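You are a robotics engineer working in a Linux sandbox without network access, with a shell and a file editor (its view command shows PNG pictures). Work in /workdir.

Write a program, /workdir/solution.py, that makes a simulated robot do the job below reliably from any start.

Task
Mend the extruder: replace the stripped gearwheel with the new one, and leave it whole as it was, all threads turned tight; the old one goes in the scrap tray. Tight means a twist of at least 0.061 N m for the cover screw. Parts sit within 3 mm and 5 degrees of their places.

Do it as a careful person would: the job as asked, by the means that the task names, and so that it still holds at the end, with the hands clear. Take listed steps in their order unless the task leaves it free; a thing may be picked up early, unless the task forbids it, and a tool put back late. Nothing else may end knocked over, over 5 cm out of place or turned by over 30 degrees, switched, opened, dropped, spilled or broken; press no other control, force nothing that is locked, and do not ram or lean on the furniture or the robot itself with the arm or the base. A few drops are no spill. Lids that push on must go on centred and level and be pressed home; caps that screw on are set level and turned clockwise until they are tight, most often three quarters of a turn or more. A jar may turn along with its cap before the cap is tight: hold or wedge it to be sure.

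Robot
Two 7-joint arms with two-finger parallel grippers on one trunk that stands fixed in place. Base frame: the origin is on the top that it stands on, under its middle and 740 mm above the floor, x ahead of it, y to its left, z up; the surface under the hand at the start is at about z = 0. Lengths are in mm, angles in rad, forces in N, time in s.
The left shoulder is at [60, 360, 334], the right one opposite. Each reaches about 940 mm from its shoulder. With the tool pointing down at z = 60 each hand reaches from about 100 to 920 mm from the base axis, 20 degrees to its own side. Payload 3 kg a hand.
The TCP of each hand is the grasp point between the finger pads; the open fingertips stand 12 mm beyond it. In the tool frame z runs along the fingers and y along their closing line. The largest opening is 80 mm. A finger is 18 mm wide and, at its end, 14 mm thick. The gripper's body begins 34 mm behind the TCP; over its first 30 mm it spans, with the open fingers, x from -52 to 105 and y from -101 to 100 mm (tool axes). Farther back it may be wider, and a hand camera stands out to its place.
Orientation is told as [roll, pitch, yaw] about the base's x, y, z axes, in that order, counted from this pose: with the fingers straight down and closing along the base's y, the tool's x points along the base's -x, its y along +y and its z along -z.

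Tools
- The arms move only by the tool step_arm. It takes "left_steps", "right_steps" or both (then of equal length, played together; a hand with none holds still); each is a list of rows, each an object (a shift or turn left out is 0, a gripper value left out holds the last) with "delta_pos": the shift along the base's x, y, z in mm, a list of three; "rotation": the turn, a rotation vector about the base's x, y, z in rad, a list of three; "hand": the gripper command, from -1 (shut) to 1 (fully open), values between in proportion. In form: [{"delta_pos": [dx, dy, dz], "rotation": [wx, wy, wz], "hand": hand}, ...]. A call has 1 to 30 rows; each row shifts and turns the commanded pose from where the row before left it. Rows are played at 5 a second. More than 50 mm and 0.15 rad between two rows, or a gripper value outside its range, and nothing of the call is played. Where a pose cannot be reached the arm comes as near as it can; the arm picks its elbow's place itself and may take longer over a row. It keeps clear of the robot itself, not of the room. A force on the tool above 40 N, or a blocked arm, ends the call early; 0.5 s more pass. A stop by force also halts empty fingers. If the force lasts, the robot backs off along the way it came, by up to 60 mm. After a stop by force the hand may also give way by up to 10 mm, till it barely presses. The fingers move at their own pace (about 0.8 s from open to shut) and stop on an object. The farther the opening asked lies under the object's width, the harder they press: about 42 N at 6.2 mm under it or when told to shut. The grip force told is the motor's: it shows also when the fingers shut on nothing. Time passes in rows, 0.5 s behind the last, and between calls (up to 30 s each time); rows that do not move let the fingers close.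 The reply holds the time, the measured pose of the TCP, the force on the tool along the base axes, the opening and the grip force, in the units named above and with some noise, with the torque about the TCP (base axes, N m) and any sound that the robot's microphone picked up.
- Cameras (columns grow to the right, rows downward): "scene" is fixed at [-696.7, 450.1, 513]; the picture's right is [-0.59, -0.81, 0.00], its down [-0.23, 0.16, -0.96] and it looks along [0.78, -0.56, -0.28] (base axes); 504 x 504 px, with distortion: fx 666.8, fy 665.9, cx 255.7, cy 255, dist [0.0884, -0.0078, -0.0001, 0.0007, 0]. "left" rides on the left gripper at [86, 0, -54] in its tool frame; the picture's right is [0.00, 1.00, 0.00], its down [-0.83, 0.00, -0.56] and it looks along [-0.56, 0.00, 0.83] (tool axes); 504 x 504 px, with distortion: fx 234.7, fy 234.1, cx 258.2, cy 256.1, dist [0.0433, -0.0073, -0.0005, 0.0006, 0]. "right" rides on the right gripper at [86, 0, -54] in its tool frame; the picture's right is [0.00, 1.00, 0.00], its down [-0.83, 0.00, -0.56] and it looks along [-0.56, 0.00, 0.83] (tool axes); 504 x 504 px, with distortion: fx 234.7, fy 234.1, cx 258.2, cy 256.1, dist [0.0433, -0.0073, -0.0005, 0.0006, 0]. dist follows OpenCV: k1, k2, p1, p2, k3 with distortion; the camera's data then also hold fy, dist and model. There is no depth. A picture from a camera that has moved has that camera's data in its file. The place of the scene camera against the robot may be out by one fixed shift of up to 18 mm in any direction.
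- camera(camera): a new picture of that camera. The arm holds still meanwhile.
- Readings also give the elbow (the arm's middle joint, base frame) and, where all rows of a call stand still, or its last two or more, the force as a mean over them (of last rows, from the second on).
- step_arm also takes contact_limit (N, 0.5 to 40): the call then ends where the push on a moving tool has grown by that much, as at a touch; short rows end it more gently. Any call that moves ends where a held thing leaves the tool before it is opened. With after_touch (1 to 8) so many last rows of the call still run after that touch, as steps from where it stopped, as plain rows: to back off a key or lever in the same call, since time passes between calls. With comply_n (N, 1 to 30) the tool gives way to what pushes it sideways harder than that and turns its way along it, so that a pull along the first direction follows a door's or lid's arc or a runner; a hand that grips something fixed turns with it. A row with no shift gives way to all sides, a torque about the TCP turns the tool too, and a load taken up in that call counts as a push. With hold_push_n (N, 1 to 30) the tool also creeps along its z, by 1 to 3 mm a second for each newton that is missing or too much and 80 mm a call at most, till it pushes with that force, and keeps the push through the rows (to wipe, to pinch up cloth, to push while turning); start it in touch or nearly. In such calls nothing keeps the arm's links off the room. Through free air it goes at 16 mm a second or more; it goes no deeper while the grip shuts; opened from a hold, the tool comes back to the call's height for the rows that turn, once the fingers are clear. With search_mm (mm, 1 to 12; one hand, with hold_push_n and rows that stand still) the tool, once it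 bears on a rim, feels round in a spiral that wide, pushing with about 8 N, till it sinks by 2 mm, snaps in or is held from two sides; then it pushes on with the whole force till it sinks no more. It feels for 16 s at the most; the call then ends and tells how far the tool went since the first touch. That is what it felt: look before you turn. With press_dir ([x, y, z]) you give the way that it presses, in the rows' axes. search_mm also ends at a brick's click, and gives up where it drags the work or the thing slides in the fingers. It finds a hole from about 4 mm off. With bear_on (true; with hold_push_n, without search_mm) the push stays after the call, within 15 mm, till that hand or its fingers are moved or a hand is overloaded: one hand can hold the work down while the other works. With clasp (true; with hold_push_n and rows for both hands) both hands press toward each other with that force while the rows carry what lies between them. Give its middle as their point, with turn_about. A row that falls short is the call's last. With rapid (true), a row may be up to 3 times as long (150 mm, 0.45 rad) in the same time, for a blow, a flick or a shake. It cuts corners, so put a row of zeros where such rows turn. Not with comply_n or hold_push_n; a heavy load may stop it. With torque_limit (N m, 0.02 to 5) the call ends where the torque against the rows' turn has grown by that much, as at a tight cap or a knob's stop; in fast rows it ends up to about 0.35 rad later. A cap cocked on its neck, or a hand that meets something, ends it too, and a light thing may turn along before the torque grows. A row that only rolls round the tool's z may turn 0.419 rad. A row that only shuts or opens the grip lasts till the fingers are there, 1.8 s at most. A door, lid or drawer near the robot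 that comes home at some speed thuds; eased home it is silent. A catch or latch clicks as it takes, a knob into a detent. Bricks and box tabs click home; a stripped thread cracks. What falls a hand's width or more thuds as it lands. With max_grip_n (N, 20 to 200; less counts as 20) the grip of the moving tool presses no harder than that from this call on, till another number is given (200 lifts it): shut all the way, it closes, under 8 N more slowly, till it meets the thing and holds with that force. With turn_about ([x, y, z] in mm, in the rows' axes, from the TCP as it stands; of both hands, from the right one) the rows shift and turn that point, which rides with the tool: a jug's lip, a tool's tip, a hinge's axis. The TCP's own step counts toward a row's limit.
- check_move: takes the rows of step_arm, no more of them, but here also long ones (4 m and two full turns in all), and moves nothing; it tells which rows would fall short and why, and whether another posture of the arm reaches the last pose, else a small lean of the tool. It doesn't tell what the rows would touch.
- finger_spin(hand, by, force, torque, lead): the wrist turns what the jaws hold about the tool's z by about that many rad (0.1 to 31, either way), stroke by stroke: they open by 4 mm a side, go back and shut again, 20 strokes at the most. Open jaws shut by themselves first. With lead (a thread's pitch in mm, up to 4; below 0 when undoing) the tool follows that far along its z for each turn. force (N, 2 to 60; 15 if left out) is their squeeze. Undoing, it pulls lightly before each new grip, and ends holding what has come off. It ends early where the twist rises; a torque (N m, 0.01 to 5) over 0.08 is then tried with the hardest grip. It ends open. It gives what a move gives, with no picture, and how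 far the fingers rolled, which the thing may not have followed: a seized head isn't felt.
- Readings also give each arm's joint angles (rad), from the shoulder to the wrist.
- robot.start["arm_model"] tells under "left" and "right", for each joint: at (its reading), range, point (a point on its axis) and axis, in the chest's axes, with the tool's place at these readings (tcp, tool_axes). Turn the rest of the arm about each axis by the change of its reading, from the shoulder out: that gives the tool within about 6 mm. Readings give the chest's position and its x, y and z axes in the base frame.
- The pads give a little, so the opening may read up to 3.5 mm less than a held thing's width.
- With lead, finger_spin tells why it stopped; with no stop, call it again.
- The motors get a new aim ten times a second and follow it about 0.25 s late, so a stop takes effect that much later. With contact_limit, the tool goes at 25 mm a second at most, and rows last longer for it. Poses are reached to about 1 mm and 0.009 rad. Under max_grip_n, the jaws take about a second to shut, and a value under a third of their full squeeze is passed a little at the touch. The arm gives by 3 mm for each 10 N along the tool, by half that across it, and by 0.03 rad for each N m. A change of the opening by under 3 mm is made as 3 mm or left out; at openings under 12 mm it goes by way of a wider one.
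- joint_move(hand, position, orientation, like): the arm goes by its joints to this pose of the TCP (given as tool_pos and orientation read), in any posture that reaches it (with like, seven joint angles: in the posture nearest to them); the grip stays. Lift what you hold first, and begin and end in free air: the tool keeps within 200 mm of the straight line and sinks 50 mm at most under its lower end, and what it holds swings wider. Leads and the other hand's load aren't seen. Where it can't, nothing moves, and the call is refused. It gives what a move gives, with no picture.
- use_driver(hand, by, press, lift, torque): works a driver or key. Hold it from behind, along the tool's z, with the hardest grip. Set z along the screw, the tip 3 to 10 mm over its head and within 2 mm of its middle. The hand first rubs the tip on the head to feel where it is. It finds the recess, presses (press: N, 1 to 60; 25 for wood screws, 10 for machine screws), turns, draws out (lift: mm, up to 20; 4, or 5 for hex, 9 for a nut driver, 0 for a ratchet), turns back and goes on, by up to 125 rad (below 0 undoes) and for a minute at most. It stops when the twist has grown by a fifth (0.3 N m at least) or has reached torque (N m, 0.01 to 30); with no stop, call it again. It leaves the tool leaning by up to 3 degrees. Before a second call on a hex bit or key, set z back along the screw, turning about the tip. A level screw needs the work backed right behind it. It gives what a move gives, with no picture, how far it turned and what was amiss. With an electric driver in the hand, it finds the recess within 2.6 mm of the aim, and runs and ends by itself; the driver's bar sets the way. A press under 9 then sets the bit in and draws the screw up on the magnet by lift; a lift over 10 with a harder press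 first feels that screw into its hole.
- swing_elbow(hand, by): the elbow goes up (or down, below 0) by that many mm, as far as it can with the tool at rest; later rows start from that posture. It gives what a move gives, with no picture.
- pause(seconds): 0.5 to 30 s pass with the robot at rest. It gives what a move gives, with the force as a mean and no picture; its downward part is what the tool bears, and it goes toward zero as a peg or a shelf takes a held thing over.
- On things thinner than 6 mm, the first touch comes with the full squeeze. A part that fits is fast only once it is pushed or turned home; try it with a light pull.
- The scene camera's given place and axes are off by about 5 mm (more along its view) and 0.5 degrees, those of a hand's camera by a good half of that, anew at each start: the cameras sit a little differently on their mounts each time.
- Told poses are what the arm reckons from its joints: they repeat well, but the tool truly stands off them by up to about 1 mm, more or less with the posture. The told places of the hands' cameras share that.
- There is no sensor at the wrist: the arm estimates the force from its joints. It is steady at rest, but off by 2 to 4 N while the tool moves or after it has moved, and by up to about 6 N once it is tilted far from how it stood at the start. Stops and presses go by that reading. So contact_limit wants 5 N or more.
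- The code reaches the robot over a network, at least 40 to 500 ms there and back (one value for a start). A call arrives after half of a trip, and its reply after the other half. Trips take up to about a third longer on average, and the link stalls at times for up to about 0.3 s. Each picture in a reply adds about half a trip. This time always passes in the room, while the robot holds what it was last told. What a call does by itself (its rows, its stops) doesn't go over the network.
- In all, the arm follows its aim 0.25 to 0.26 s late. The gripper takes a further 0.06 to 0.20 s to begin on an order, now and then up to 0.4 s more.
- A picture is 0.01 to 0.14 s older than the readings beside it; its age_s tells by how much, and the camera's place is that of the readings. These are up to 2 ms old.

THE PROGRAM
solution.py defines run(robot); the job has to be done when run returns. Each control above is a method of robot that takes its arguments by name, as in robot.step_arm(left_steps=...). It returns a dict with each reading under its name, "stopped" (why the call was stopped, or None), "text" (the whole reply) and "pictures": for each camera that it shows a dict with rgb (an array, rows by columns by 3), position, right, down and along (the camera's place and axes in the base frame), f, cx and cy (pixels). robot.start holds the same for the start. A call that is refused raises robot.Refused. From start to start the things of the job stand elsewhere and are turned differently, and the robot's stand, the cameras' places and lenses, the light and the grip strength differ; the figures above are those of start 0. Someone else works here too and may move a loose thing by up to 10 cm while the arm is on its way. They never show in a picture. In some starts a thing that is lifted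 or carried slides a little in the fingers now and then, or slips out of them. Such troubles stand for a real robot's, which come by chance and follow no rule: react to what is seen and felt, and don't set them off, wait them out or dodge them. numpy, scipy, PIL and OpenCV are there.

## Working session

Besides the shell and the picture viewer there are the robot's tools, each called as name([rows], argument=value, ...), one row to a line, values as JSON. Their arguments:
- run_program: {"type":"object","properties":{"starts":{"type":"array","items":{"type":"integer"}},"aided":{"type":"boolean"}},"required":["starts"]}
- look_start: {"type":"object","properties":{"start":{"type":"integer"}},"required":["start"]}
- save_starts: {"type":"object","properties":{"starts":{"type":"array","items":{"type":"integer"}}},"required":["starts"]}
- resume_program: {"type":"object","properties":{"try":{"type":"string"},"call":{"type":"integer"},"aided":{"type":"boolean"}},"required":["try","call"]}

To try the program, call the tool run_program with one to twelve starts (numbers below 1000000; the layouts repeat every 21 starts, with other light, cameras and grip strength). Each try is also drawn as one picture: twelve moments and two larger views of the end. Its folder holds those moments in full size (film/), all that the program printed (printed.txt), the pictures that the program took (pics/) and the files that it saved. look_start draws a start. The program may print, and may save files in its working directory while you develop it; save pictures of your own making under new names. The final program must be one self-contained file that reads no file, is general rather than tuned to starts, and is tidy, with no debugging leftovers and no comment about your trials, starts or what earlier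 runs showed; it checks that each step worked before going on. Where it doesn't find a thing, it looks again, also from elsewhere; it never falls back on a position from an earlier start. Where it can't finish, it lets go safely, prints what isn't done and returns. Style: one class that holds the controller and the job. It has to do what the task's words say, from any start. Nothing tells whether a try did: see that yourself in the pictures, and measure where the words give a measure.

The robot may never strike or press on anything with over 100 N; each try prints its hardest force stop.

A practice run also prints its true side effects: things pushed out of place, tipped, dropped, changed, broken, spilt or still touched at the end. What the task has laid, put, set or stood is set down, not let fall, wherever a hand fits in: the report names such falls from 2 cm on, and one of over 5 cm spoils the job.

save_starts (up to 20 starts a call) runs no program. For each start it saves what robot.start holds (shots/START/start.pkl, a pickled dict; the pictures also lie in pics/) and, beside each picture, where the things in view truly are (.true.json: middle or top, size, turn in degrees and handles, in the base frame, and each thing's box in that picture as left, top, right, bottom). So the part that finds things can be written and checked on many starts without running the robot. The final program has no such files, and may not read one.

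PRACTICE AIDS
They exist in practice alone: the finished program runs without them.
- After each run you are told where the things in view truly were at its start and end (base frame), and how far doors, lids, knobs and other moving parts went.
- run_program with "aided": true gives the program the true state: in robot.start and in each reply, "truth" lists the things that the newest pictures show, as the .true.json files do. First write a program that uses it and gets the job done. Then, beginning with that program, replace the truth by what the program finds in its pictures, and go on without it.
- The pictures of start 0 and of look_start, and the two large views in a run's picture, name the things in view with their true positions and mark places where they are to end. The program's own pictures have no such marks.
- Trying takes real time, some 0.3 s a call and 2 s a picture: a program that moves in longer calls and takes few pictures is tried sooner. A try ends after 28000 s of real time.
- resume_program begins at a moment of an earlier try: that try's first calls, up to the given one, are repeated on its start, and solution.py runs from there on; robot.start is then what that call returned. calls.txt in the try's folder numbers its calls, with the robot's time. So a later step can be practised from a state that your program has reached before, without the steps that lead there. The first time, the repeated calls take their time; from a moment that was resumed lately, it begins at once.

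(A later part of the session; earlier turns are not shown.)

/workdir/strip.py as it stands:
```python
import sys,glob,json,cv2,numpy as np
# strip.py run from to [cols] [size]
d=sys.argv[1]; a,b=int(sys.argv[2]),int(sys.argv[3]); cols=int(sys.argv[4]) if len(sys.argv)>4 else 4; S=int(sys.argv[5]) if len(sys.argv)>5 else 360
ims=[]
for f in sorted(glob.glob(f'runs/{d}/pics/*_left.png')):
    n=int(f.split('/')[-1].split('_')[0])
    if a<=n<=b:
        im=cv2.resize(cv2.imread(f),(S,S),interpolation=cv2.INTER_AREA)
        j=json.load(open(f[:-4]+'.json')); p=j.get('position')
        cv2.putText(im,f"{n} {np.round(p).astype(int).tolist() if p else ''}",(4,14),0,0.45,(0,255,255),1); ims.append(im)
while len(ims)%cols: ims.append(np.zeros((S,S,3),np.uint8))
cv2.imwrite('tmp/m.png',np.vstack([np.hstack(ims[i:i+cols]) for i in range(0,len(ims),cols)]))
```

run_program(starts=[233,234,235,236,237,238,239,240])

```text
start 233: the program ran to its end; ended at 900 s after 534 calls; force stops 0; side effects: none; picture: runs/055_start233/film.png
truly, at the start (base frame, mm): gearwheel middle [339.0, -247.0, 16.0], turned 176.0 degrees; extruder cover middle [253.0, -405.0, 70.0], turned -90.0 degrees; cover screw middle [253.0, -378.0, 75.0], turned -90.0 degrees; cover screw middle [253.0, -432.0, 75.0], turned -90.0 degrees; stripped gearwheel middle [253.0, -410.0, 62.0], turned -90.0 degrees; scrap top [248.0, -255.0, 4.0], turned -90.0 degrees; blue hex driver middle [363.0, -110.0, 83.0], turned -90.0 degrees; print head leaflet middle [532.0, 135.0, 133.0], turned -90.0 degrees; red hex driver middle [204.0, -612.0, 78.0], turned -70.0 degrees; brown mailer left inner wall middle [95.0, -768.0, 2.0], turned to 0.0 degrees (shut 90.0, open 0.0); brown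 mailer left wall top middle [95.0, -800.0, 2.0], turned to 0.0 degrees (shut 90.0, open 0.0); brown mailer left outer wall middle [95.0, -832.0, 2.0], turned to 0.0 degrees (shut 90.0, open 0.0); brown mailer left front ear middle [6.0, -838.0, 2.0], turned to -0.0 degrees (shut 90.0, open 0.0); brown mailer left back ear middle [185.0, -838.0, 2.0], turned to 0.0 degrees (shut 90.0, open 0.0); purple knob middle [225.0, -751.0, 10.0], turned -75.0 degrees; front cowl middle [345.0, 5.0, 15.0], turned -90.0 degrees
truly, at the end (base frame, mm): gearwheel middle [254.0, -410.0, 62.0], turned 113.0 degrees; extruder cover middle [253.0, -405.0, 70.0], turned -90.0 degrees; cover screw middle [254.0, -378.0, 75.0], turned -110.0 degrees; cover screw middle [254.0, -432.0, 75.0], turned 159.0 degrees; stripped gearwheel middle [249.0, -255.0, 20.0], turned 116.0 degrees; scrap top [248.0, -255.0, 4.0], turned -90.0 degrees; blue hex driver middle [363.0, -110.0, 83.0], turned -90.0 degrees; cowl screw middle [253.0, -21.0, 17.0], turned -90.0 degrees; fan grille middle [258.0, -95.0, 16.0], turned -90.0 degrees; cowl screw middle [253.0, 21.0, 17.0], turned -90.0 degrees; front cowl middle [345.0, 5.0, 15.0], turned -90.0 degrees; print head jig middle [308.0, 135.0, 33.0], turned -90.0 degrees; scrap tray middle [248.0, -255.0, 13.0], turned -90.0 degrees; print head board middle [308.0, 135.0, 26.0], turned -90.0 degrees; print head leaflet middle [532.0, 135.0, 133.0], turned -90.0 degrees; extruder body middle [254.0, -405.0, 37.0], turned -90.0 degrees
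truly, parts that move: brown mailer left inner wall turns from 90 (shut) to 0 (open) degrees: 0 at the start, 0 to 0 on the way, 0 at the end; brown mailer left wall top turns from 90 (shut) to 0 (open) degrees: 0 at the start, 0 to 0 on the way, 0 at the end; brown mailer left outer wall turns from 90 (shut) to 0 (open) degrees: 0 at the start, 0 to 0 on the way, 0 at the end; brown mailer left front ear turns from 90 (shut) to 0 (open) degrees: -0 at the start, -0 to -0 on the way, -0 at the end; brown mailer left back ear turns from 90 (shut) to 0 (open) degrees: 0 at the start, 0 to 0 on the way, 0 at the end
The extruder is mended.

start 234: the program ran to its end; ended at 1589 s after 715 calls; force stops 0; side effects: none; picture: runs/055_start234/film.png
truly, at the start (base frame, mm): gearwheel middle [39.0, -180.0, 16.0], turned 84.0 degrees; extruder cover middle [203.0, -155.0, 70.0], turned -90.0 degrees; scrap top [198.0, -5.0, 4.0], turned -90.0 degrees; extruder leaflet middle [450.0, -171.0, 133.0], turned -87.0 degrees; red hex driver middle [265.0, -379.0, 78.0], turned -85.0 degrees; mailer leaflet middle [504.0, -710.0, 133.0], turned -90.0 degrees; light switch rocker middle [684.0, -700.0, 453.0], turned to 7.0 degrees (shut -7.0, open 7.0); blue hex driver middle [313.0, 140.0, 83.0], turned -90.0 degrees; brown mailer left lid wing middle [226.0, -602.0, 2.0], turned to 0.0 degrees (shut 90.0, open 0.0); brown mailer tuck flap middle [310.0, -710.0, 2.0], turned to -0.0 degrees (shut 90.0, open 0.0); tool stand middle [227.0, -336.0, 23.0], turned -85.0 degrees; brown mailer lid middle [225.0, -710.0, 2.0], turned to -0.0 degrees (shut 90.0, open 0.0); brown mailer left back ear middle [134.0, -588.0, 2.0], turned to 0.0 degrees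 (shut 90.0, open 0.0)
truly, at the end (base frame, mm): gearwheel middle [39.0, -42.0, 14.0], turned 81.0 degrees; extruder cover middle [301.0, -226.0, 8.0], turned 0.0 degrees; stripped gearwheel middle [198.0, -5.0, 20.0], turned 114.0 degrees; scrap top [198.0, -5.0, 4.0], turned -90.0 degrees; blue hex driver middle [313.0, 140.0, 83.0], turned -90.0 degrees; extruder body middle [204.0, -153.0, 37.0], turned -90.0 degrees; scrap tray middle [198.0, -5.0, 13.0], turned -90.0 degrees; extruder leaflet middle [450.0, -171.0, 133.0], turned -87.0 degrees; fan grille middle [208.0, 155.0, 16.0], turned -90.0 degrees; red hex driver middle [265.0, -379.0, 78.0], turned -85.0 degrees; brown mailer right inner wall middle [45.0, -902.0, 2.0], turned to 0.0 degrees (shut 90.0, open 0.0); brown mailer right wall top middle [45.0, -870.0, 2.0], turned to 0.0 degrees (shut 90.0, open 0.0); blue pulley middle [175.0, -918.0, 10.0], turned -90.0 degrees; tool stand middle [227.0, -336.0, 23.0], turned -85.0 degrees; brown mailer right outer wall middle [45.0, -837.0, 2.0], turned to 0.0 degrees (shut 90.0, open 0.0); brown mailer right back ear middle [135.0, -832.0, 2.0], turned to 0.0 degrees (shut 90.0, open 0.0)
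truly, parts that move: light switch rocker turns from -7 (shut) to 7 (open) degrees: 7 at the start, 7 to 7 on the way, 7 at the end; brown mailer left lid wing turns from 90 (shut) to 0 (open) degrees: 0 at the start, 0 to 0 on the way, 0 at the end; brown mailer tuck flap turns from 90 (shut) to 0 (open) degrees: -0 at the start, -0 to -0 on the way, -0 at the end; brown mailer lid turns from 90 (shut) to 0 (open) degrees: -0 at the start, -0 to -0 on the way, -0 at the end; brown mailer left back ear turns from 90 (shut) to 0 (open) degrees: 0 at the start, 0 to 0 on the way, 0 at the end; brown mailer left inner wall turns from 90 (shut) to 0 (open) degrees: 0 at the start, 0 to 0 on the way, 0 at the end; brown mailer left wall top turns from 90 (shut) to 0 (open) degrees: 0 at the start, 0 to 0 on the way, 0 at the end; brown mailer right inner wall turns from 90 (shut) to 0 (open) degrees: 0 at the start, 0 to 0 on the way, 0 at the end
Stopped, as the new gearwheel did not go in. Not done: fitting the new gearwheel, putting on the cover, tightening the screws, setting the extruder back in its place.

start 235: the program ran to its end; ended at 756 s after 393 calls; force stops 0; side effects: none; picture: runs/055_start235/film.png
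truly, at the start (base frame, mm): gearwheel middle [314.0, -334.0, 16.0], turned 3.0 degrees; extruder cover middle [253.0, -205.0, 70.0], turned -90.0 degrees; cover screw middle [253.0, -178.0, 75.0], turned -90.0 degrees; cover screw middle [253.0, -232.0, 75.0], turned -90.0 degrees; stripped gearwheel middle [253.0, -210.0, 62.0], turned -90.0 degrees; red hex driver middle [256.0, -420.0, 78.0], turned -90.0 degrees; blue hex driver middle [363.0, 90.0, 83.0], turned -90.0 degrees; purple knob middle [225.0, -551.0, 10.0], turned -75.0 degrees; extruder leaflet middle [499.0, -224.0, 133.0], turned -76.0 degrees; brown mailer left lid wing middle [276.0, -652.0, 2.0], turned to 0.0 degrees (shut 90.0, open 0.0); mailer leaflet middle [554.0, -760.0, 133.0], turned -90.0 degrees; tool stand middle [223.0, -374.0, 23.0], turned -90.0 degrees; brown mailer tuck flap middle [360.0, -760.0, 2.0], turned to -0.0 degrees (shut 90.0, open 0.0); brown mailer lid middle [275.0, -760.0, 2.0], turned to -0.0 degrees (shut 90.0, open 0.0); print head leaflet middle [532.0, 335.0, 133.0], turned -90.0 degrees; front cowl middle [345.0, 205.0, 15.0], turned -90.0 degrees
truly, at the end (base frame, mm): gearwheel middle [253.0, -209.0, 62.0], turned 175.0 degrees; extruder cover middle [253.0, -204.0, 70.0], turned -90.0 degrees; cover screw middle [253.0, -177.0, 75.0], turned -174.0 degrees; cover screw middle [253.0, -231.0, 75.0], turned 128.0 degrees; stripped gearwheel middle [249.0, -55.0, 20.0], turned 119.0 degrees; blue hex driver middle [363.0, 90.0, 83.0], turned -90.0 degrees; scrap tray middle [248.0, -55.0, 13.0], turned -90.0 degrees; extruder body middle [253.0, -204.0, 37.0], turned -90.0 degrees; fan grille middle [258.0, 105.0, 16.0], turned -90.0 degrees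; extruder leaflet middle [499.0, -224.0, 133.0], turned -76.0 degrees; cowl screw middle [253.0, 179.0, 17.0], turned -90.0 degrees; front cowl middle [345.0, 205.0, 15.0], turned -90.0 degrees; red hex driver middle [256.0, -420.0, 78.0], turned -90.0 degrees; tool stand middle [223.0, -374.0, 23.0], turned -90.0 degrees
truly, parts that move: brown mailer left lid wing turns from 90 (shut) to 0 (open) degrees: 0 at the start, 0 to 0 on the way, 0 at the end; brown mailer tuck flap turns from 90 (shut) to 0 (open) degrees: -0 at the start, -0 to -0 on the way, -0 at the end; brown mailer lid turns from 90 (shut) to 0 (open) degrees: -0 at the start, -0 to -0 on the way, -0 at the end; brown mailer left inner wall turns from 90 (shut) to 0 (open) degrees: 0 at the start, 0 to 0 on the way, 0 at the end; brown mailer left wall top turns from 90 (shut) to 0 (open) degrees: 0 at the start, 0 to 0 on the way, 0 at the end; brown mailer left back ear turns from 90 (shut) to 0 (open) degrees: 0 at the start, 0 to 0 on the way, 0 at the end
The extruder is mended.

start 236: the program ran to its end; ended at 673 s after 385 calls; force stops 0; side effects: none; picture: runs/055_start236/film.png
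truly, at the start (base frame, mm): gearwheel middle [149.0, -101.0, 16.0], turned 83.0 degrees; extruder cover middle [253.0, -205.0, 70.0], turned -90.0 degrees; scrap top [248.0, -55.0, 4.0], turned -90.0 degrees; blue hex driver middle [363.0, 90.0, 83.0], turned -90.0 degrees; red hex driver middle [220.0, -423.0, 78.0], turned -115.0 degrees; extruder leaflet middle [443.0, -240.0, 133.0], turned -97.0 degrees; mailer leaflet middle [554.0, -760.0, 133.0], turned -90.0 degrees; fan grille middle [258.0, 105.0, 16.0], turned -90.0 degrees; scrap tray middle [248.0, -55.0, 13.0], turned -90.0 degrees; front cowl middle [345.0, 205.0, 15.0], turned -90.0 degrees; print head leaflet middle [532.0, 335.0, 133.0], turned -90.0 degrees; brown mailer left lid wing middle [276.0, -652.0, 2.0], turned to 0.0 degrees (shut 90.0, open 0.0); extruder body middle [253.0, -205.0, 37.0], turned -90.0 degrees
truly, at the end (base frame, mm): gearwheel middle [252.0, -209.0, 62.0], turned 77.0 degrees; extruder cover middle [252.0, -204.0, 70.0], turned -92.0 degrees; cover screw middle [253.0, -177.0, 75.0], turned -147.0 degrees; cover screw middle [251.0, -231.0, 75.0], turned 88.0 degrees; stripped gearwheel middle [248.0, -55.0, 20.0], turned 115.0 degrees; scrap top [248.0, -55.0, 4.0], turned -90.0 degrees; scrap tray middle [248.0, -55.0, 13.0], turned -90.0 degrees; extruder body middle [252.0, -204.0, 37.0], turned -92.0 degrees; fan grille middle [258.0, 105.0, 16.0], turned -90.0 degrees; extruder leaflet middle [443.0, -240.0, 133.0], turned -97.0 degrees; red hex driver middle [220.0, -423.0, 78.0], turned -115.0 degrees; brown mailer right inner wall middle [95.0, -952.0, 2.0], turned to 0.0 degrees (shut 90.0, open 0.0); brown mailer right wall top middle [95.0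, -920.0, 2.0], turned to 0.0 degrees (shut 90.0, open 0.0); brown mailer right front ear middle [6.0, -882.0, 2.0], turned to -0.0 degrees (shut 90.0, open 0.0); tool stand middle [210.0, -368.0, 23.0], turned -115.0 degrees; brown mailer right outer wall middle [95.0, -887.0, 2.0], turned to 0.0 degrees (shut 90.0, open 0.0)
truly, parts that move: brown mailer left lid wing turns from 90 (shut) to 0 (open) degrees: 0 at the start, 0 to 0 on the way, 0 at the end; brown mailer left inner wall turns from 90 (shut) to 0 (open) degrees: 0 at the start, 0 to 0 on the way, 0 at the end; brown mailer left wall top turns from 90 (shut) to 0 (open) degrees: 0 at the start, 0 to 0 on the way, 0 at the end; brown mailer left back ear turns from 90 (shut) to 0 (open) degrees: 0 at the start, 0 to 0 on the way, 0 at the end; brown mailer right inner wall turns from 90 (shut) to 0 (open) degrees: 0 at the start, 0 to 0 on the way, 0 at the end; brown mailer right wall top turns from 90 (shut) to 0 (open) degrees: 0 at the start, 0 to 0 on the way, 0 at the end; brown mailer right front ear turns from 90 (shut) to 0 (open) degrees: -0 at the start, -0 to -0 on the way, -0 at the end; brown mailer right outer wall turns from 90 (shut) to 0 (open) degrees: 0 at the start, 0 to 0 on the way, 0 at the end
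The extruder is mended.

start 237: the program ran to its end; ended at 616 s after 379 calls; force stops 0; side effects: none; picture: runs/055_start237/film.png
truly, at the start (base frame, mm): gearwheel middle [318.0, -357.0, 16.0], turned 18.0 degrees; extruder cover middle [253.0, -205.0, 70.0], turned -90.0 degrees; cover screw middle [253.0, -178.0, 75.0], turned -90.0 degrees; cover screw middle [253.0, -232.0, 75.0], turned -90.0 degrees; stripped gearwheel middle [253.0, -210.0, 62.0], turned -90.0 degrees; red hex driver middle [270.0, -441.0, 78.0], turned -88.0 degrees; extruder leaflet middle [478.0, -230.0, 133.0], turned -84.0 degrees; blue hex driver middle [363.0, 90.0, 83.0], turned -90.0 degrees; mailer leaflet middle [554.0, -760.0, 133.0], turned -90.0 degrees; brown mailer left lid wing middle [276.0, -652.0, 2.0], turned to 0.0 degrees (shut 90.0, open 0.0); tool stand middle [235.0, -396.0, 23.0], turned -88.0 degrees; brown mailer tuck flap middle [360.0, -760.0, 2.0], turned to -0.0 degrees (shut 90.0, open 0.0); brown mailer lid middle [275.0, -760.0, 2.0], turned to -0.0 degrees (shut 90.0, open 0.0); scrap tray middle [248.0, -55.0, 13.0], turned -90.0 degrees; extruder body middle [253.0, -205.0, 37.0], turned -90.0 degrees
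truly, at the end (base frame, mm): gearwheel middle [253.0, -209.0, 62.0], turned -86.0 degrees; extruder cover middle [253.0, -203.0, 70.0], turned -92.0 degrees; cover screw middle [254.0, -176.0, 75.0], turned -139.0 degrees; cover screw middle [252.0, -230.0, 75.0], turned -79.0 degrees; stripped gearwheel middle [248.0, -55.0, 20.0], turned -89.0 degrees; scrap top [248.0, -55.0, 4.0], turned -90.0 degrees; blue hex driver middle [363.0, 90.0, 83.0], turned -90.0 degrees; scrap tray middle [248.0, -55.0, 13.0], turned -90.0 degrees; extruder body middle [253.0, -203.0, 37.0], turned -92.0 degrees; fan grille middle [258.0, 105.0, 16.0], turned -90.0 degrees; extruder leaflet middle [478.0, -230.0, 133.0], turned -84.0 degrees; cowl screw middle [253.0, 179.0, 17.0], turned -90.0 degrees; front cowl middle [345.0, 205.0, 15.0], turned -90.0 degrees; red hex driver middle [270.0, -441.0, 78.0], turned -88.0 degrees; tool stand middle [235.0, -396.0, 23.0], turned -88.0 degrees
truly, parts that move: brown mailer left lid wing turns from 90 (shut) to 0 (open) degrees: 0 at the start, 0 to 0 on the way, 0 at the end; brown mailer tuck flap turns from 90 (shut) to 0 (open) degrees: -0 at the start, -0 to -0 on the way, -0 at the end; brown mailer lid turns from 90 (shut) to 0 (open) degrees: -0 at the start, -0 to -0 on the way, -0 at the end; brown mailer left inner wall turns from 90 (shut) to 0 (open) degrees: 0 at the start, 0 to 0 on the way, 0 at the end; brown mailer left wall top turns from 90 (shut) to 0 (open) degrees: 0 at the start, 0 to 0 on the way, 0 at the end; brown mailer left back ear turns from 90 (shut) to 0 (open) degrees: 0 at the start, 0 to 0 on the way, 0 at the end; brown mailer left outer wall turns from 90 (shut) to 0 (open) degrees: 0 at the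 start, 0 to 0 on the way, 0 at the end
The extruder is mended.

start 238: the program ran to its end; ended at 633 s after 382 calls; force stops 0; side effects: none; picture: runs/055_start238/film.png
truly, at the start (base frame, mm): gearwheel middle [141.0, -220.0, 16.0], turned -106.0 degrees; extruder cover middle [253.0, -155.0, 70.0], turned -90.0 degrees; cover screw middle [253.0, -128.0, 75.0], turned -90.0 degrees; cover screw middle [253.0, -182.0, 75.0], turned -90.0 degrees; stripped gearwheel middle [253.0, -160.0, 62.0], turned -90.0 degrees; scrap top [248.0, -5.0, 4.0], turned -90.0 degrees; extruder leaflet middle [490.0, -153.0, 133.0], turned -91.0 degrees; red hex driver middle [319.0, -387.0, 78.0], turned -88.0 degrees; blue hex driver middle [363.0, 140.0, 83.0], turned -90.0 degrees; mailer leaflet middle [554.0, -710.0, 133.0], turned -90.0 degrees; extruder body middle [253.0, -155.0, 37.0], turned -90.0 degrees; scrap tray middle [248.0, -5.0, 13.0], turned -90.0 degrees; brown mailer left lid wing middle [276.0, -602.0, 2.0], turned to 0.0 degrees (shut 90.0, open 0.0); tool stand middle [285.0, -342.0, 23.0], turned -88.0 degrees; brown mailer tuck flap middle [360.0, -710.0, 2.0], turned to -0.0 degrees (shut 90.0, open 0.0); brown mailer lid middle [275.0, -710.0, 2.0], turned to -0.0 degrees (shut 90.0, open 0.0)
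truly, at the end (base frame, mm): gearwheel middle [252.0, -159.0, 62.0], turned -79.0 degrees; extruder cover middle [253.0, -154.0, 70.0], turned -91.0 degrees; cover screw middle [253.0, -127.0, 75.0], turned -142.0 degrees; cover screw middle [252.0, -181.0, 75.0], turned 35.0 degrees; stripped gearwheel middle [248.0, -5.0, 20.0], turned -96.0 degrees; scrap top [248.0, -5.0, 4.0], turned -90.0 degrees; extruder body middle [253.0, -154.0, 37.0], turned -90.0 degrees; scrap tray middle [248.0, -5.0, 13.0], turned -90.0 degrees; extruder leaflet middle [490.0, -153.0, 133.0], turned -91.0 degrees; red hex driver middle [319.0, -387.0, 78.0], turned -88.0 degrees; tool stand middle [285.0, -342.0, 23.0], turned -88.0 degrees; front cowl middle [345.0, 255.0, 15.0], turned -90.0 degrees
truly, parts that move: brown mailer left lid wing turns from 90 (shut) to 0 (open) degrees: 0 at the start, 0 to 0 on the way, 0 at the end; brown mailer tuck flap turns from 90 (shut) to 0 (open) degrees: -0 at the start, -0 to -0 on the way, -0 at the end; brown mailer lid turns from 90 (shut) to 0 (open) degrees: -0 at the start, -0 to -0 on the way, -0 at the end; brown mailer left inner wall turns from 90 (shut) to 0 (open) degrees: 0 at the start, 0 to 0 on the way, 0 at the end; brown mailer left wall top turns from 90 (shut) to 0 (open) degrees: 0 at the start, 0 to 0 on the way, 0 at the end; brown mailer left outer wall turns from 90 (shut) to 0 (open) degrees: 0 at the start, 0 to 0 on the way, 0 at the end; brown mailer left back ear turns from 90 (shut) to 0 (open) degrees: 0 at the start, 0 to 0 on the way, 0 at the end
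The extruder is mended.

start 239: the program ran to its end; ended at 711 s after 410 calls; force stops 0; side effects: none; picture: runs/055_start239/film.png
truly, at the start (base frame, mm): gearwheel middle [319.0, -366.0, 16.0], turned -69.0 degrees; extruder cover middle [253.0, -205.0, 70.0], turned -90.0 degrees; cover screw middle [253.0, -178.0, 75.0], turned -90.0 degrees; cover screw middle [253.0, -232.0, 75.0], turned -90.0 degrees; stripped gearwheel middle [253.0, -210.0, 62.0], turned -90.0 degrees; extruder leaflet middle [471.0, -216.0, 133.0], turned -89.0 degrees; red hex driver middle [247.0, -417.0, 78.0], turned -77.0 degrees; blue hex driver middle [363.0, 90.0, 83.0], turned -90.0 degrees; purple knob middle [225.0, -551.0, 10.0], turned -75.0 degrees; tool stand middle [204.0, -380.0, 23.0], turned -77.0 degrees; brown mailer left lid wing middle [276.0, -652.0, 2.0], turned to 0.0 degrees (shut 90.0, open 0.0); scrap tray middle [248.0, -55.0, 13.0], turned -90.0 degrees; print head leaflet middle [532.0, 335.0, 133.0], turned -90.0 degrees; brown mailer left back ear middle [184.0, -638.0, 2.0], turned to 0.0 degrees (shut 90.0, open 0.0); front cowl middle [345.0, 205.0, 15.0], turned -90.0 degrees; mailer leaflet middle [554.0, -760.0, 133.0], turned -90.0 degrees
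truly, at the end (base frame, mm): gearwheel middle [253.0, -210.0, 62.0], turned -149.0 degrees; extruder cover middle [253.0, -205.0, 70.0], turned -90.0 degrees; cover screw middle [253.0, -178.0, 75.0], turned -163.0 degrees; cover screw middle [253.0, -232.0, 75.0], turned 150.0 degrees; stripped gearwheel middle [248.0, -56.0, 20.0], turned 116.0 degrees; scrap tray middle [248.0, -55.0, 13.0], turned -90.0 degrees; extruder body middle [253.0, -205.0, 37.0], turned -90.0 degrees; extruder leaflet middle [471.0, -216.0, 133.0], turned -89.0 degrees; red hex driver middle [247.0, -417.0, 78.0], turned -77.0 degrees; tool stand middle [204.0, -380.0, 23.0], turned -77.0 degrees
truly, parts that move: brown mailer left lid wing turns from 90 (shut) to 0 (open) degrees: 0 at the start, 0 to 0 on the way, 0 at the end; brown mailer left back ear turns from 90 (shut) to 0 (open) degrees: 0 at the start, 0 to 0 on the way, 0 at the end; brown mailer left inner wall turns from 90 (shut) to 0 (open) degrees: 0 at the start, 0 to 0 on the way, 0 at the end; brown mailer left wall top turns from 90 (shut) to 0 (open) degrees: 0 at the start, 0 to 0 on the way, 0 at the end; brown mailer lid turns from 90 (shut) to 0 (open) degrees: -0 at the start, -0 to -0 on the way, -0 at the end; brown mailer tuck flap turns from 90 (shut) to 0 (open) degrees: -0 at the start, -0 to -0 on the way, -0 at the end; brown mailer back wall turns from 90 (shut) to 0 (open) degrees: -0 at the start, -0 to -0 on the way, -0 at the end; brown mailer left outer wall turns from 90 (shut) to 0 (open) degrees: 0 at the start, 0 to 0 on the way, 0 at the end
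The extruder is mended.

start 240: the program ran to its end; ended at 680 s after 399 calls; force stops 0; side effects: none; picture: runs/055_start240/film.png
truly, at the start (base frame, mm): gearwheel middle [282.0, -164.0, 16.0], turned -180.0 degrees; extruder cover middle [203.0, -155.0, 70.0], turned -90.0 degrees; cover screw middle [203.0, -128.0, 75.0], turned -90.0 degrees; cover screw middle [203.0, -182.0, 75.0], turned -90.0 degrees; stripped gearwheel middle [203.0, -160.0, 62.0], turned -90.0 degrees; scrap top [198.0, -5.0, 4.0], turned -90.0 degrees; red hex driver middle [229.0, -364.0, 78.0], turned -85.0 degrees; extruder leaflet middle [421.0, -198.0, 133.0], turned -90.0 degrees; purple knob middle [175.0, -501.0, 10.0], turned -75.0 degrees; tool stand middle [192.0, -321.0, 23.0], turned -85.0 degrees; brown mailer left lid wing middle [226.0, -602.0, 2.0], turned to 0.0 degrees (shut 90.0, open 0.0); mailer leaflet middle [504.0, -710.0, 133.0], turned -90.0 degrees; brown mailer tuck flap middle [310.0, -710.0, 2.0], turned to -0.0 degrees (shut 90.0, open 0.0); brown mailer lid middle [225.0, -710.0, 2.0], turned to -0.0 degrees (shut 90.0, open 0.0); extruder body middle [203.0, -155.0, 37.0], turned -90.0 degrees; scrap tray middle [198.0, -5.0, 13.0], turned -90.0 degrees
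truly, at the end (base frame, mm): gearwheel middle [203.0, -160.0, 62.0], turned 89.0 degrees; extruder cover middle [203.0, -155.0, 70.0], turned -90.0 degrees; cover screw middle [203.0, -128.0, 75.0], turned -132.0 degrees; cover screw middle [203.0, -182.0, 75.0], turned 34.0 degrees; stripped gearwheel middle [198.0, -5.0, 20.0], turned -67.0 degrees; scrap top [198.0, -5.0, 4.0], turned -90.0 degrees; extruder body middle [203.0, -155.0, 37.0], turned -90.0 degrees; extruder leaflet middle [421.0, -198.0, 133.0], turned -90.0 degrees; scrap tray middle [198.0, -5.0, 13.0], turned -90.0 degrees; fan grille middle [208.0, 155.0, 16.0], turned -90.0 degrees; red hex driver middle [229.0, -364.0, 78.0], turned -85.0 degrees; tool stand middle [192.0, -321.0, 23.0], turned -85.0 degrees; brown mailer right inner wall middle [45.0, -902.0, 2.0], turned to 0.0 degrees (shut 90.0, open 0.0); brown mailer right wall top middle [45.0, -870.0, 2.0], turned to 0.0 degrees (shut 90.0, open 0.0); blue pulley middle [175.0, -918.0, 10.0], turned -90.0 degrees; brown mailer right outer wall middle [45.0, -837.0, 2.0], turned to 0.0 degrees (shut 90.0, open 0.0)
truly, parts that move: brown mailer left lid wing turns from 90 (shut) to 0 (open) degrees: 0 at the start, 0 to 0 on the way, 0 at the end; brown mailer tuck flap turns from 90 (shut) to 0 (open) degrees: -0 at the start, -0 to -0 on the way, -0 at the end; brown mailer lid turns from 90 (shut) to 0 (open) degrees: -0 at the start, -0 to -0 on the way, -0 at the end; light switch rocker turns from -7 (shut) to 7 (open) degrees: 7 at the start, 7 to 7 on the way, 7 at the end; brown mailer left inner wall turns from 90 (shut) to 0 (open) degrees: 0 at the start, 0 to 0 on the way, 0 at the end; brown mailer left wall top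 turns from 90 (shut) to 0 (open) degrees: 0 at the start, 0 to 0 on the way, 0 at the end; brown mailer left back ear turns from 90 (shut) to 0 (open) degrees: 0 at the start, 0 to 0 on the way, 0 at the end; brown mailer left outer wall turns from 90 (shut) to 0 (open) degrees: 0 at the start, 0 to 0 on the way, 0 at the end
The extruder is mended.
```

```bash
cd /workdir; ls runs/055_start234/pics | grep left.png | cut -c1-3 | tr '\n' ' '; python3 strip.py 055_start234 205 330 6 300
```

```text
000 007 011 015 019 022 026 029 033 039 094 100 150 154 157 160 165 173 177 184 187 191 195 198 204 205 213 216 220 225 228 232 235 238 249 252 256 259 264 267 270 274 277 281 284 287 290 293 297 300 304 307 311 314 317 321 324 327 330 333 336 340 343 346 350 353 357 360 363 366 369 372 377 380 383 386 390 394 397 401 404 408 411 414 417 420 423 426 429 432 437 440 443 446 449 452 456 460 463 466 469 472 475 479 486 489 492 495 500 503 506 510 513 517 520 523 526 529 532 535 538 541 545 548 552 555 558 561 564 568 571 574 581 584 587 590 595 598 601 604 607 610 613 616 619 623 626 629 632 635 638 641 646 649 652 655 658 661 664 667 674 677 680 683 688 691 694 697 700 703 706 709 712 715 719 722 725 728 731 734 738 741 744 747 751 754 757 760 764 767 770 773 
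```

View /workdir/tmp/m.png

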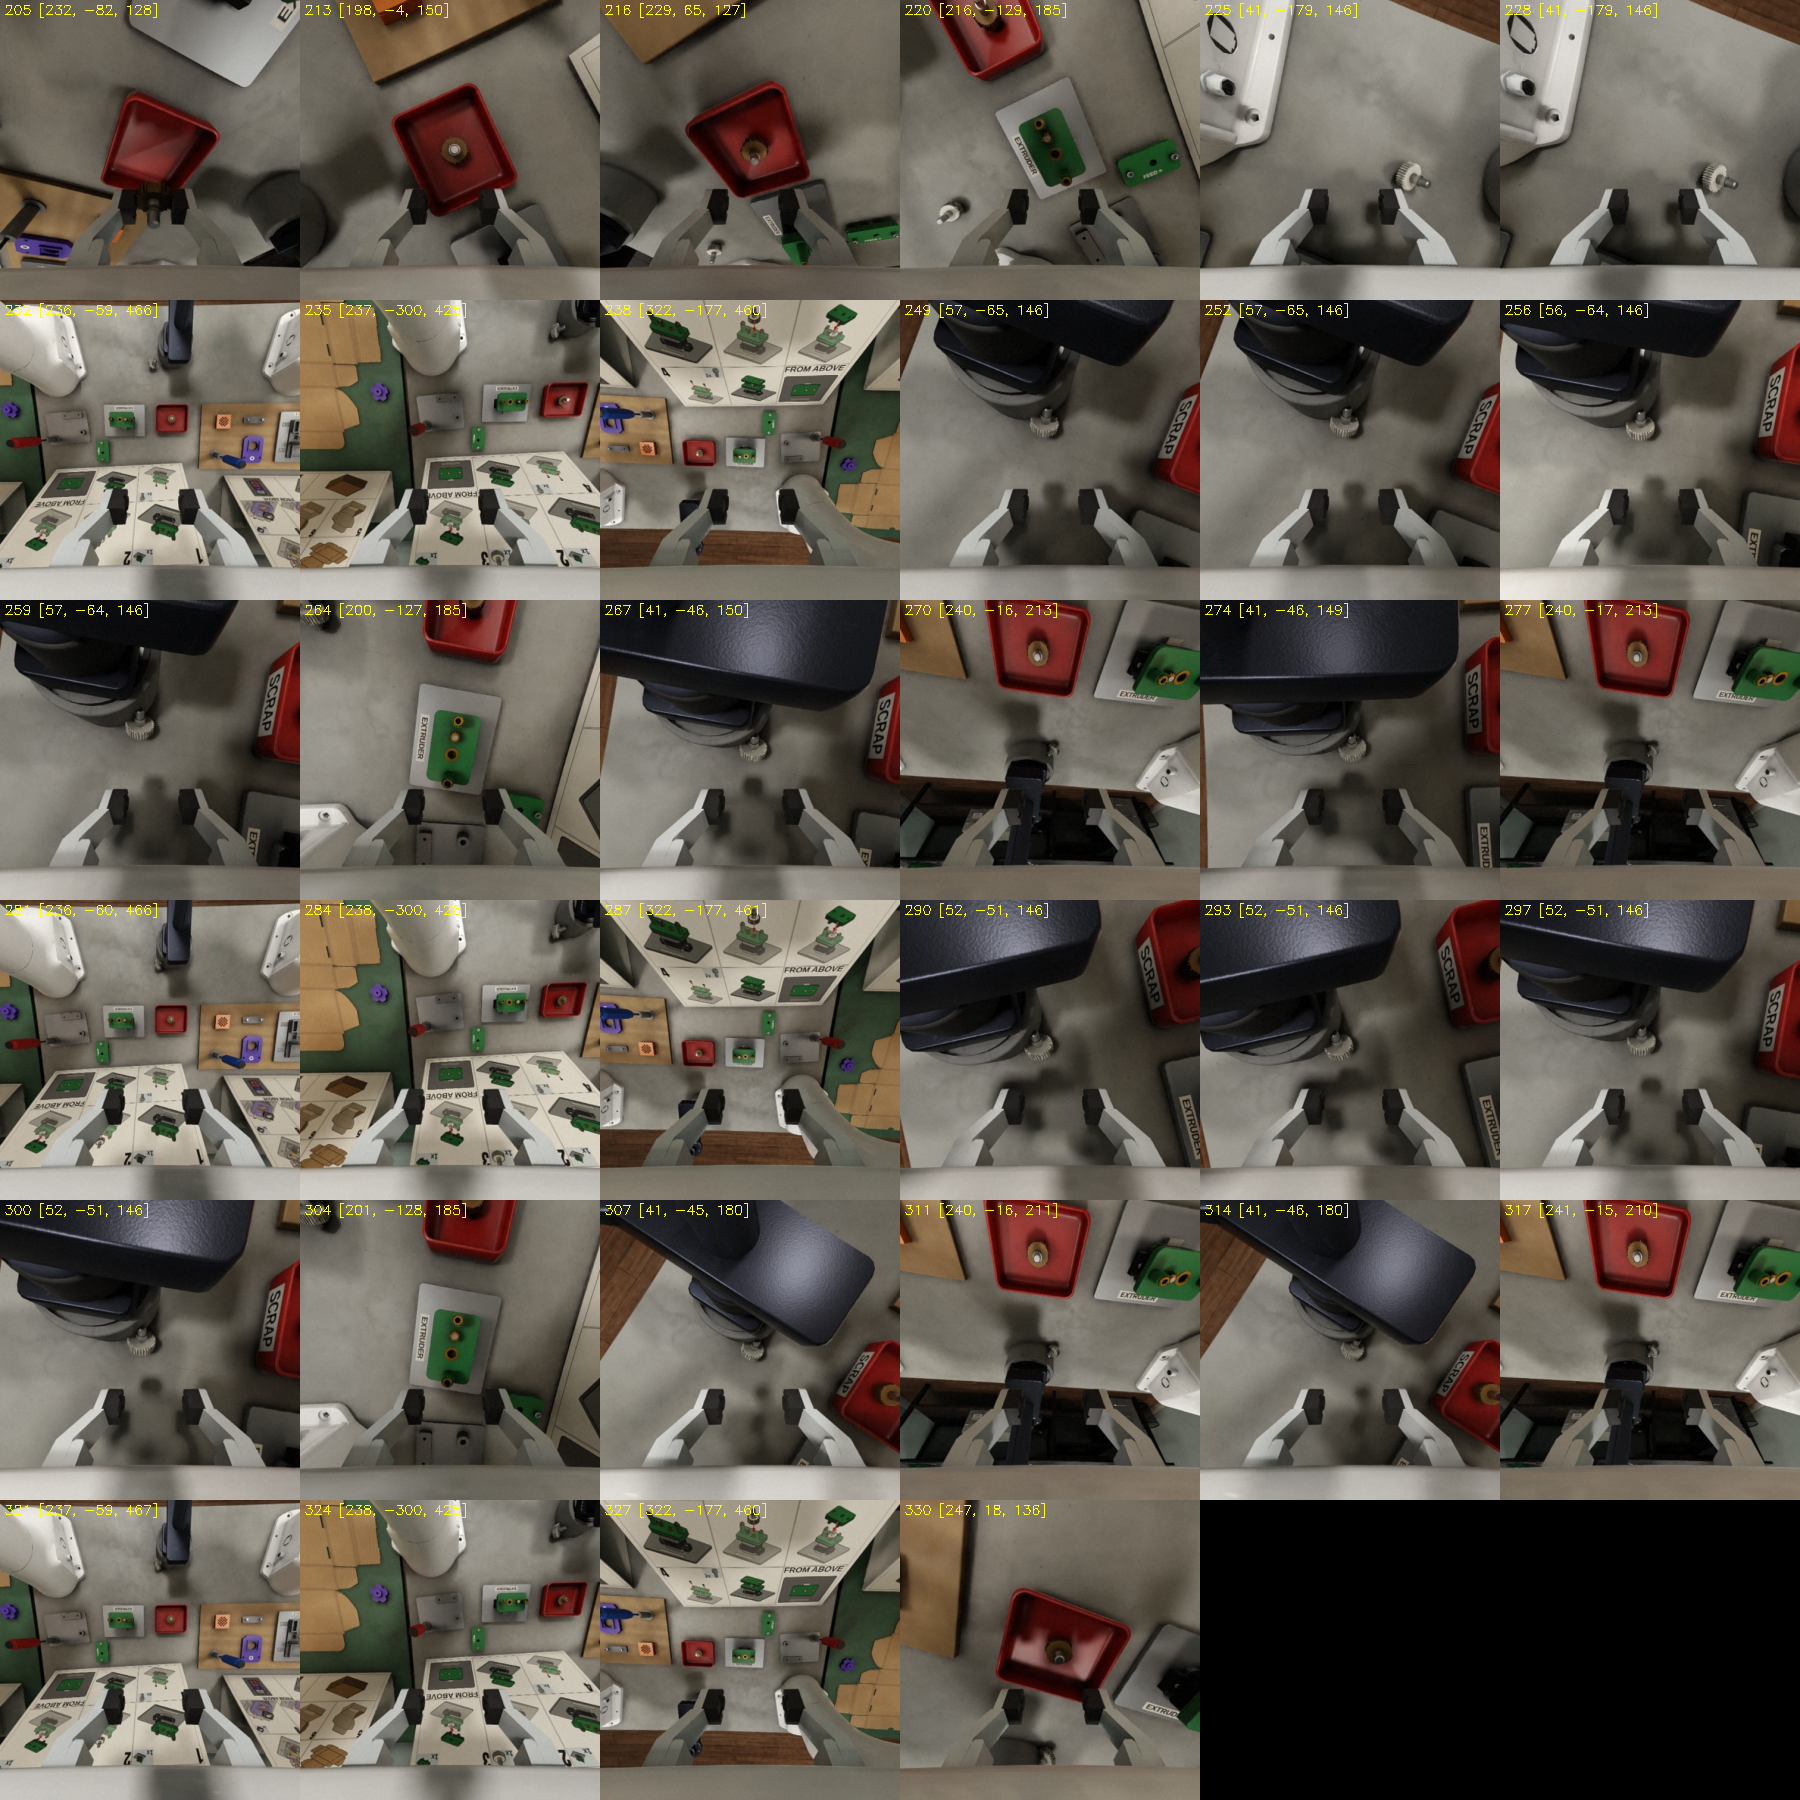

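run_program(starts=[241,242,246,250])

```text
start 241: the program ran to its end; ended at 646 s after 384 calls; force stops 0; side effects: none; picture: runs/056_start241/film.png
truly, at the start (base frame, mm): gearwheel middle [119.0, -107.0, 16.0], turned -108.0 degrees; extruder cover middle [253.0, -205.0, 70.0], turned -90.0 degrees; cover screw middle [253.0, -178.0, 75.0], turned -90.0 degrees; cover screw middle [253.0, -232.0, 75.0], turned -90.0 degrees; stripped gearwheel middle [253.0, -210.0, 62.0], turned -90.0 degrees; scrap top [248.0, -55.0, 4.0], turned -90.0 degrees; red hex driver middle [238.0, -429.0, 78.0], turned -101.0 degrees; mailer leaflet middle [554.0, -760.0, 133.0], turned -90.0 degrees; purple knob middle [225.0, -551.0, 10.0], turned -75.0 degrees; brown mailer left lid wing middle [276.0, -652.0, 2.0], turned to 0.0 degrees (shut 90.0, open 0.0); extruder leaflet middle [475.0, -227.0, 133.0], turned -101.0 degrees; brown mailer tuck flap middle [360.0, -760.0, 2.0], turned to -0.0 degrees (shut 90.0, open 0.0); tool stand middle [214.0, -378.0, 23.0], turned -101.0 degrees; brown mailer lid middle [275.0, -760.0, 2.0], turned to -0.0 degrees (shut 90.0, open 0.0); light switch rocker middle [734.0, -750.0, 453.0], turned to 7.0 degrees (shut -7.0, open 7.0); print head leaflet middle [532.0, 335.0, 133.0], turned -90.0 degrees
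truly, at the end (base frame, mm): gearwheel middle [255.0, -209.0, 62.0], turned -120.0 degrees; extruder cover middle [255.0, -204.0, 70.0], turned -91.0 degrees; cover screw middle [256.0, -177.0, 75.0], turned -141.0 degrees; cover screw middle [255.0, -231.0, 75.0], turned 144.0 degrees; stripped gearwheel middle [248.0, -55.0, 20.0], turned 115.0 degrees; scrap top [248.0, -55.0, 4.0], turned -90.0 degrees; scrap tray middle [248.0, -55.0, 13.0], turned -90.0 degrees; extruder body middle [255.0, -204.0, 37.0], turned -91.0 degrees; fan grille middle [258.0, 105.0, 16.0], turned -90.0 degrees; extruder leaflet middle [475.0, -227.0, 133.0], turned -101.0 degrees; red hex driver middle [238.0, -429.0, 78.0], turned -101.0 degrees; tool stand middle [214.0, -378.0, 23.0], turned -101.0 degrees
truly, parts that move: brown mailer left lid wing turns from 90 (shut) to 0 (open) degrees: 0 at the start, 0 to 0 on the way, 0 at the end; brown mailer tuck flap turns from 90 (shut) to 0 (open) degrees: -0 at the start, -0 to -0 on the way, -0 at the end; brown mailer lid turns from 90 (shut) to 0 (open) degrees: -0 at the start, -0 to -0 on the way, -0 at the end; light switch rocker turns from -7 (shut) to 7 (open) degrees: 7 at the start, 7 to 7 on the way, 7 at the end; brown mailer left inner wall turns from 90 (shut) to 0 (open) degrees: 0 at the start, 0 to 0 on the way, 0 at the end; brown mailer left wall top turns from 90 (shut) to 0 (open) degrees: 0 at the start, 0 to 0 on the way, 0 at the end; brown mailer left back ear turns from 90 (shut) to 0 (open) degrees: 0 at the start, 0 to 0 on the way, 0 at the end; brown mailer right inner wall turns from 90 (shut) to 0 (open) degrees: 0 at the start, 0 to 0 on the way, 0 at the end
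The extruder is mended.

start 242: the program ran to its end; ended at 751 s after 379 calls; force stops 0; side effects: none; picture: runs/056_start242/film.png
truly, at the start (base frame, mm): gearwheel middle [279.0, -309.0, 16.0], turned 27.0 degrees; extruder cover middle [253.0, -205.0, 70.0], turned -90.0 degrees; cover screw middle [253.0, -178.0, 75.0], turned -90.0 degrees; cover screw middle [253.0, -232.0, 75.0], turned -90.0 degrees; stripped gearwheel middle [253.0, -210.0, 62.0], turned -90.0 degrees; scrap top [248.0, -55.0, 4.0], turned -90.0 degrees; red hex driver middle [237.0, -438.0, 78.0], turned -87.0 degrees; extruder leaflet middle [475.0, -199.0, 133.0], turned -96.0 degrees; blue hex driver middle [363.0, 90.0, 83.0], turned -90.0 degrees; purple knob middle [225.0, -551.0, 10.0], turned -75.0 degrees; tool stand middle [201.0, -394.0, 23.0], turned -87.0 degrees; brown mailer left lid wing middle [276.0, -652.0, 2.0], turned to 0.0 degrees (shut 90.0, open 0.0); brown mailer left back ear middle [184.0, -638.0, 2.0], turned to 0.0 degrees (shut 90.0, open 0.0); extruder body middle [253.0, -205.0, 37.0], turned -90.0 degrees; mailer leaflet middle [554.0, -760.0, 133.0], turned -90.0 degrees
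truly, at the end (base frame, mm): gearwheel middle [253.0, -208.0, 62.0], turned 172.0 degrees; extruder cover middle [253.0, -203.0, 70.0], turned -93.0 degrees; cover screw middle [254.0, -176.0, 75.0], turned -156.0 degrees; cover screw middle [252.0, -230.0, 75.0], turned -27.0 degrees; stripped gearwheel middle [248.0, -55.0, 20.0], turned 115.0 degrees; scrap top [248.0, -55.0, 4.0], turned -90.0 degrees; scrap tray middle [248.0, -55.0, 13.0], turned -90.0 degrees; extruder body middle [253.0, -203.0, 37.0], turned -92.0 degrees; extruder leaflet middle [475.0, -199.0, 133.0], turned -96.0 degrees; front cowl middle [345.0, 205.0, 15.0], turned -90.0 degrees; brown mailer right inner wall middle [95.0, -952.0, 2.0], turned to 0.0 degrees (shut 90.0, open 0.0); brown mailer right wall top middle [95.0, -920.0, 2.0], turned to 0.0 degrees (shut 90.0, open 0.0); brown mailer right front ear middle [6.0, -882.0, 2.0], turned to -0.0 degrees (shut 90.0, open 0.0); brown mailer right outer wall middle [95.0, -887.0, 2.0], turned to 0.0 degrees (shut 90.0, open 0.0); red hex driver middle [237.0, -438.0, 78.0], turned -87.0 degrees; tool stand middle [201.0, -394.0, 23.0], turned -87.0 degrees
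truly, parts that move: brown mailer left lid wing turns from 90 (shut) to 0 (open) degrees: 0 at the start, 0 to 0 on the way, 0 at the end; brown mailer left back ear turns from 90 (shut) to 0 (open) degrees: 0 at the start, 0 to 0 on the way, 0 at the end; brown mailer left inner wall turns from 90 (shut) to 0 (open) degrees: 0 at the start, 0 to 0 on the way, 0 at the end; brown mailer left wall top turns from 90 (shut) to 0 (open) degrees: 0 at the start, 0 to 0 on the way, 0 at the end; brown mailer right inner wall turns from 90 (shut) to 0 (open) degrees: 0 at the start, 0 to 0 on the way, 0 at the end; brown mailer right wall top turns from 90 (shut) to 0 (open) degrees: 0 at the start, 0 to 0 on the way, 0 at the end; brown mailer right front ear turns from 90 (shut) to 0 (open) degrees: -0 at the start, -0 to -0 on the way, -0 at the end; brown mailer right outer wall turns from 90 (shut) to 0 (open) degrees: 0 at the start, 0 to 0 on the way, 0 at the end
The extruder is mended.

start 246: the program ran to its end; ended at 714 s after 446 calls; force stops 0; side effects: none; picture: runs/056_start246/film.png
truly, at the start (base frame, mm): gearwheel middle [223.0, -365.0, 20.0], turned -156.0 degrees; extruder cover middle [253.0, -205.0, 70.0], turned -90.0 degrees; cover screw middle [253.0, -178.0, 75.0], turned -90.0 degrees; cover screw middle [253.0, -232.0, 75.0], turned -90.0 degrees; scrap top [248.0, -55.0, 4.0], turned -90.0 degrees; extruder leaflet middle [502.0, -215.0, 133.0], turned -91.0 degrees; red hex driver middle [268.0, -420.0, 78.0], turned -80.0 degrees; blue hex driver middle [363.0, 90.0, 83.0], turned -90.0 degrees; mailer leaflet middle [554.0, -760.0, 133.0], turned -90.0 degrees; brown mailer left lid wing middle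 [276.0, -652.0, 2.0], turned to 0.0 degrees (shut 90.0, open 0.0); tool stand middle [226.0, -381.0, 23.0], turned -80.0 degrees; scrap tray middle [248.0, -55.0, 13.0], turned -90.0 degrees; extruder body middle [253.0, -205.0, 37.0], turned -90.0 degrees; brown mailer tuck flap middle [360.0, -760.0, 2.0], turned to -0.0 degrees (shut 90.0, open 0.0); fan grille middle [258.0, 105.0, 16.0], turned -90.0 degrees; brown mailer lid middle [275.0, -760.0, 2.0], turned to -0.0 degrees (shut 90.0, open 0.0)
truly, at the end (base frame, mm): gearwheel middle [254.0, -210.0, 62.0], turned -18.0 degrees; extruder cover middle [254.0, -205.0, 70.0], turned -92.0 degrees; cover screw middle [255.0, -178.0, 75.0], turned -164.0 degrees; cover screw middle [253.0, -232.0, 75.0], turned -159.0 degrees; stripped gearwheel middle [249.0, -57.0, 20.0], turned 115.0 degrees; scrap top [248.0, -55.0, 4.0], turned -90.0 degrees; scrap tray middle [248.0, -55.0, 13.0], turned -90.0 degrees; extruder body middle [254.0, -205.0, 37.0], turned -91.0 degrees; fan grille middle [258.0, 105.0, 16.0], turned -90.0 degrees; extruder leaflet middle [502.0, -215.0, 133.0], turned -91.0 degrees; red hex driver middle [266.0, -422.0, 78.0], turned -80.0 degrees; tool stand middle [226.0, -382.0, 23.0], turned -79.0 degrees
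truly, parts that move: brown mailer left lid wing turns from 90 (shut) to 0 (open) degrees: 0 at the start, 0 to 0 on the way, 0 at the end; brown mailer tuck flap turns from 90 (shut) to 0 (open) degrees: -0 at the start, -0 to -0 on the way, -0 at the end; brown mailer lid turns from 90 (shut) to 0 (open) degrees: -0 at the start, -0 to -0 on the way, -0 at the end; brown mailer left inner wall turns from 90 (shut) to 0 (open) degrees: 0 at the start, 0 to 0 on the way, 0 at the end; brown mailer left wall top turns from 90 (shut) to 0 (open) degrees: 0 at the start, 0 to 0 on the way, 0 at the end; brown mailer left outer wall turns from 90 (shut) to 0 (open) degrees: 0 at the start, 0 to 0 on the way, 0 at the end; brown mailer left back ear turns from 90 (shut) to 0 (open) degrees: 0 at the start, 0 to 0 on the way, 0 at the end
The extruder is mended.

start 250: the program ran to its end; ended at 745 s after 506 calls; force stops 0; side effects: none; picture: runs/056_start250/film.png
truly, at the start (base frame, mm): gearwheel middle [315.0, -410.0, 16.0], turned -10.0 degrees; extruder cover middle [253.0, -305.0, 70.0], turned -90.0 degrees; cover screw middle [253.0, -278.0, 75.0], turned -90.0 degrees; cover screw middle [253.0, -332.0, 75.0], turned -90.0 degrees; stripped gearwheel middle [253.0, -310.0, 62.0], turned -90.0 degrees; scrap top [248.0, -155.0, 4.0], turned -90.0 degrees; red hex driver middle [204.0, -519.0, 78.0], turned -104.0 degrees; blue hex driver middle [363.0, -10.0, 83.0], turned -90.0 degrees; extruder leaflet middle [474.0, -306.0, 133.0], turned -88.0 degrees; tool stand middle [183.0, -466.0, 23.0], turned -104.0 degrees; purple knob middle [225.0, -651.0, 10.0], turned -75.0 degrees; print head leaflet middle [532.0,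 235.0, 133.0], turned -90.0 degrees; extruder body middle [253.0, -305.0, 37.0], turned -90.0 degrees; front cowl middle [345.0, 105.0, 15.0], turned -90.0 degrees; brown mailer left lid wing middle [276.0, -752.0, 2.0], turned to 0.0 degrees (shut 90.0, open 0.0); fan grille middle [258.0, 5.0, 16.0], turned -90.0 degrees
truly, at the end (base frame, mm): gearwheel middle [253.0, -310.0, 62.0], turned 87.0 degrees; extruder cover middle [253.0, -305.0, 70.0], turned -90.0 degrees; cover screw middle [253.0, -278.0, 75.0], turned -143.0 degrees; cover screw middle [253.0, -332.0, 75.0], turned 9.0 degrees; stripped gearwheel middle [248.0, -155.0, 20.0], turned 125.0 degrees; scrap top [248.0, -155.0, 4.0], turned -90.0 degrees; fan grille middle [258.0, 5.0, 16.0], turned -90.0 degrees; scrap tray middle [248.0, -155.0, 13.0], turned -90.0 degrees; front cowl middle [345.0, 105.0, 15.0], turned -90.0 degrees; extruder body middle [253.0, -305.0, 37.0], turned -90.0 degrees; extruder leaflet middle [474.0, -306.0, 133.0], turned -88.0 degrees; print head board middle [308.0, 235.0, 26.0], turned -90.0 degrees; brown mailer right front ear middle [6.0, -982.0, 2.0], turned to -0.0 degrees (shut 90.0, open 0.0); brown mailer right outer wall middle [95.0, -987.0, 2.0], turned to 0.0 degrees (shut 90.0, open 0.0); brown mailer right wall top middle [95.0, -1020.0, 2.0], turned to 0.0 degrees (shut 90.0, open 0.0); brown mailer right inner wall middle [95.0, -1052.0, 2.0], turned to 0.0 degrees (shut 90.0, open 0.0)
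truly, parts that move: brown mailer left lid wing turns from 90 (shut) to 0 (open) degrees: 0 at the start, 0 to 0 on the way, 0 at the end; brown mailer left inner wall turns from 90 (shut) to 0 (open) degrees: 0 at the start, 0 to 0 on the way, 0 at the end; brown mailer left back ear turns from 90 (shut) to 0 (open) degrees: 0 at the start, 0 to 0 on the way, 0 at the end; brown mailer back wall turns from 90 (shut) to 0 (open) degrees: -0 at the start, -0 to -0 on the way, -0 at the end; brown mailer right outer wall turns from 90 (shut) to 0 (open) degrees: 0 at the start, 0 to 0 on the way, 0 at the end; brown mailer right front ear turns from 90 (shut) to 0 (open) degrees: -0 at the start, -0 to -0 on the way, -0 at the end; brown mailer front wall turns from 90 (shut) to 0 (open) degrees: 0 at the start, 0 to 0 on the way, 0 at the end; brown mailer left wall top turns from 90 (shut) to 0 (open) degrees: 0 at the start, 0 to 0 on the way, 0 at the end
The extruder is mended.
```

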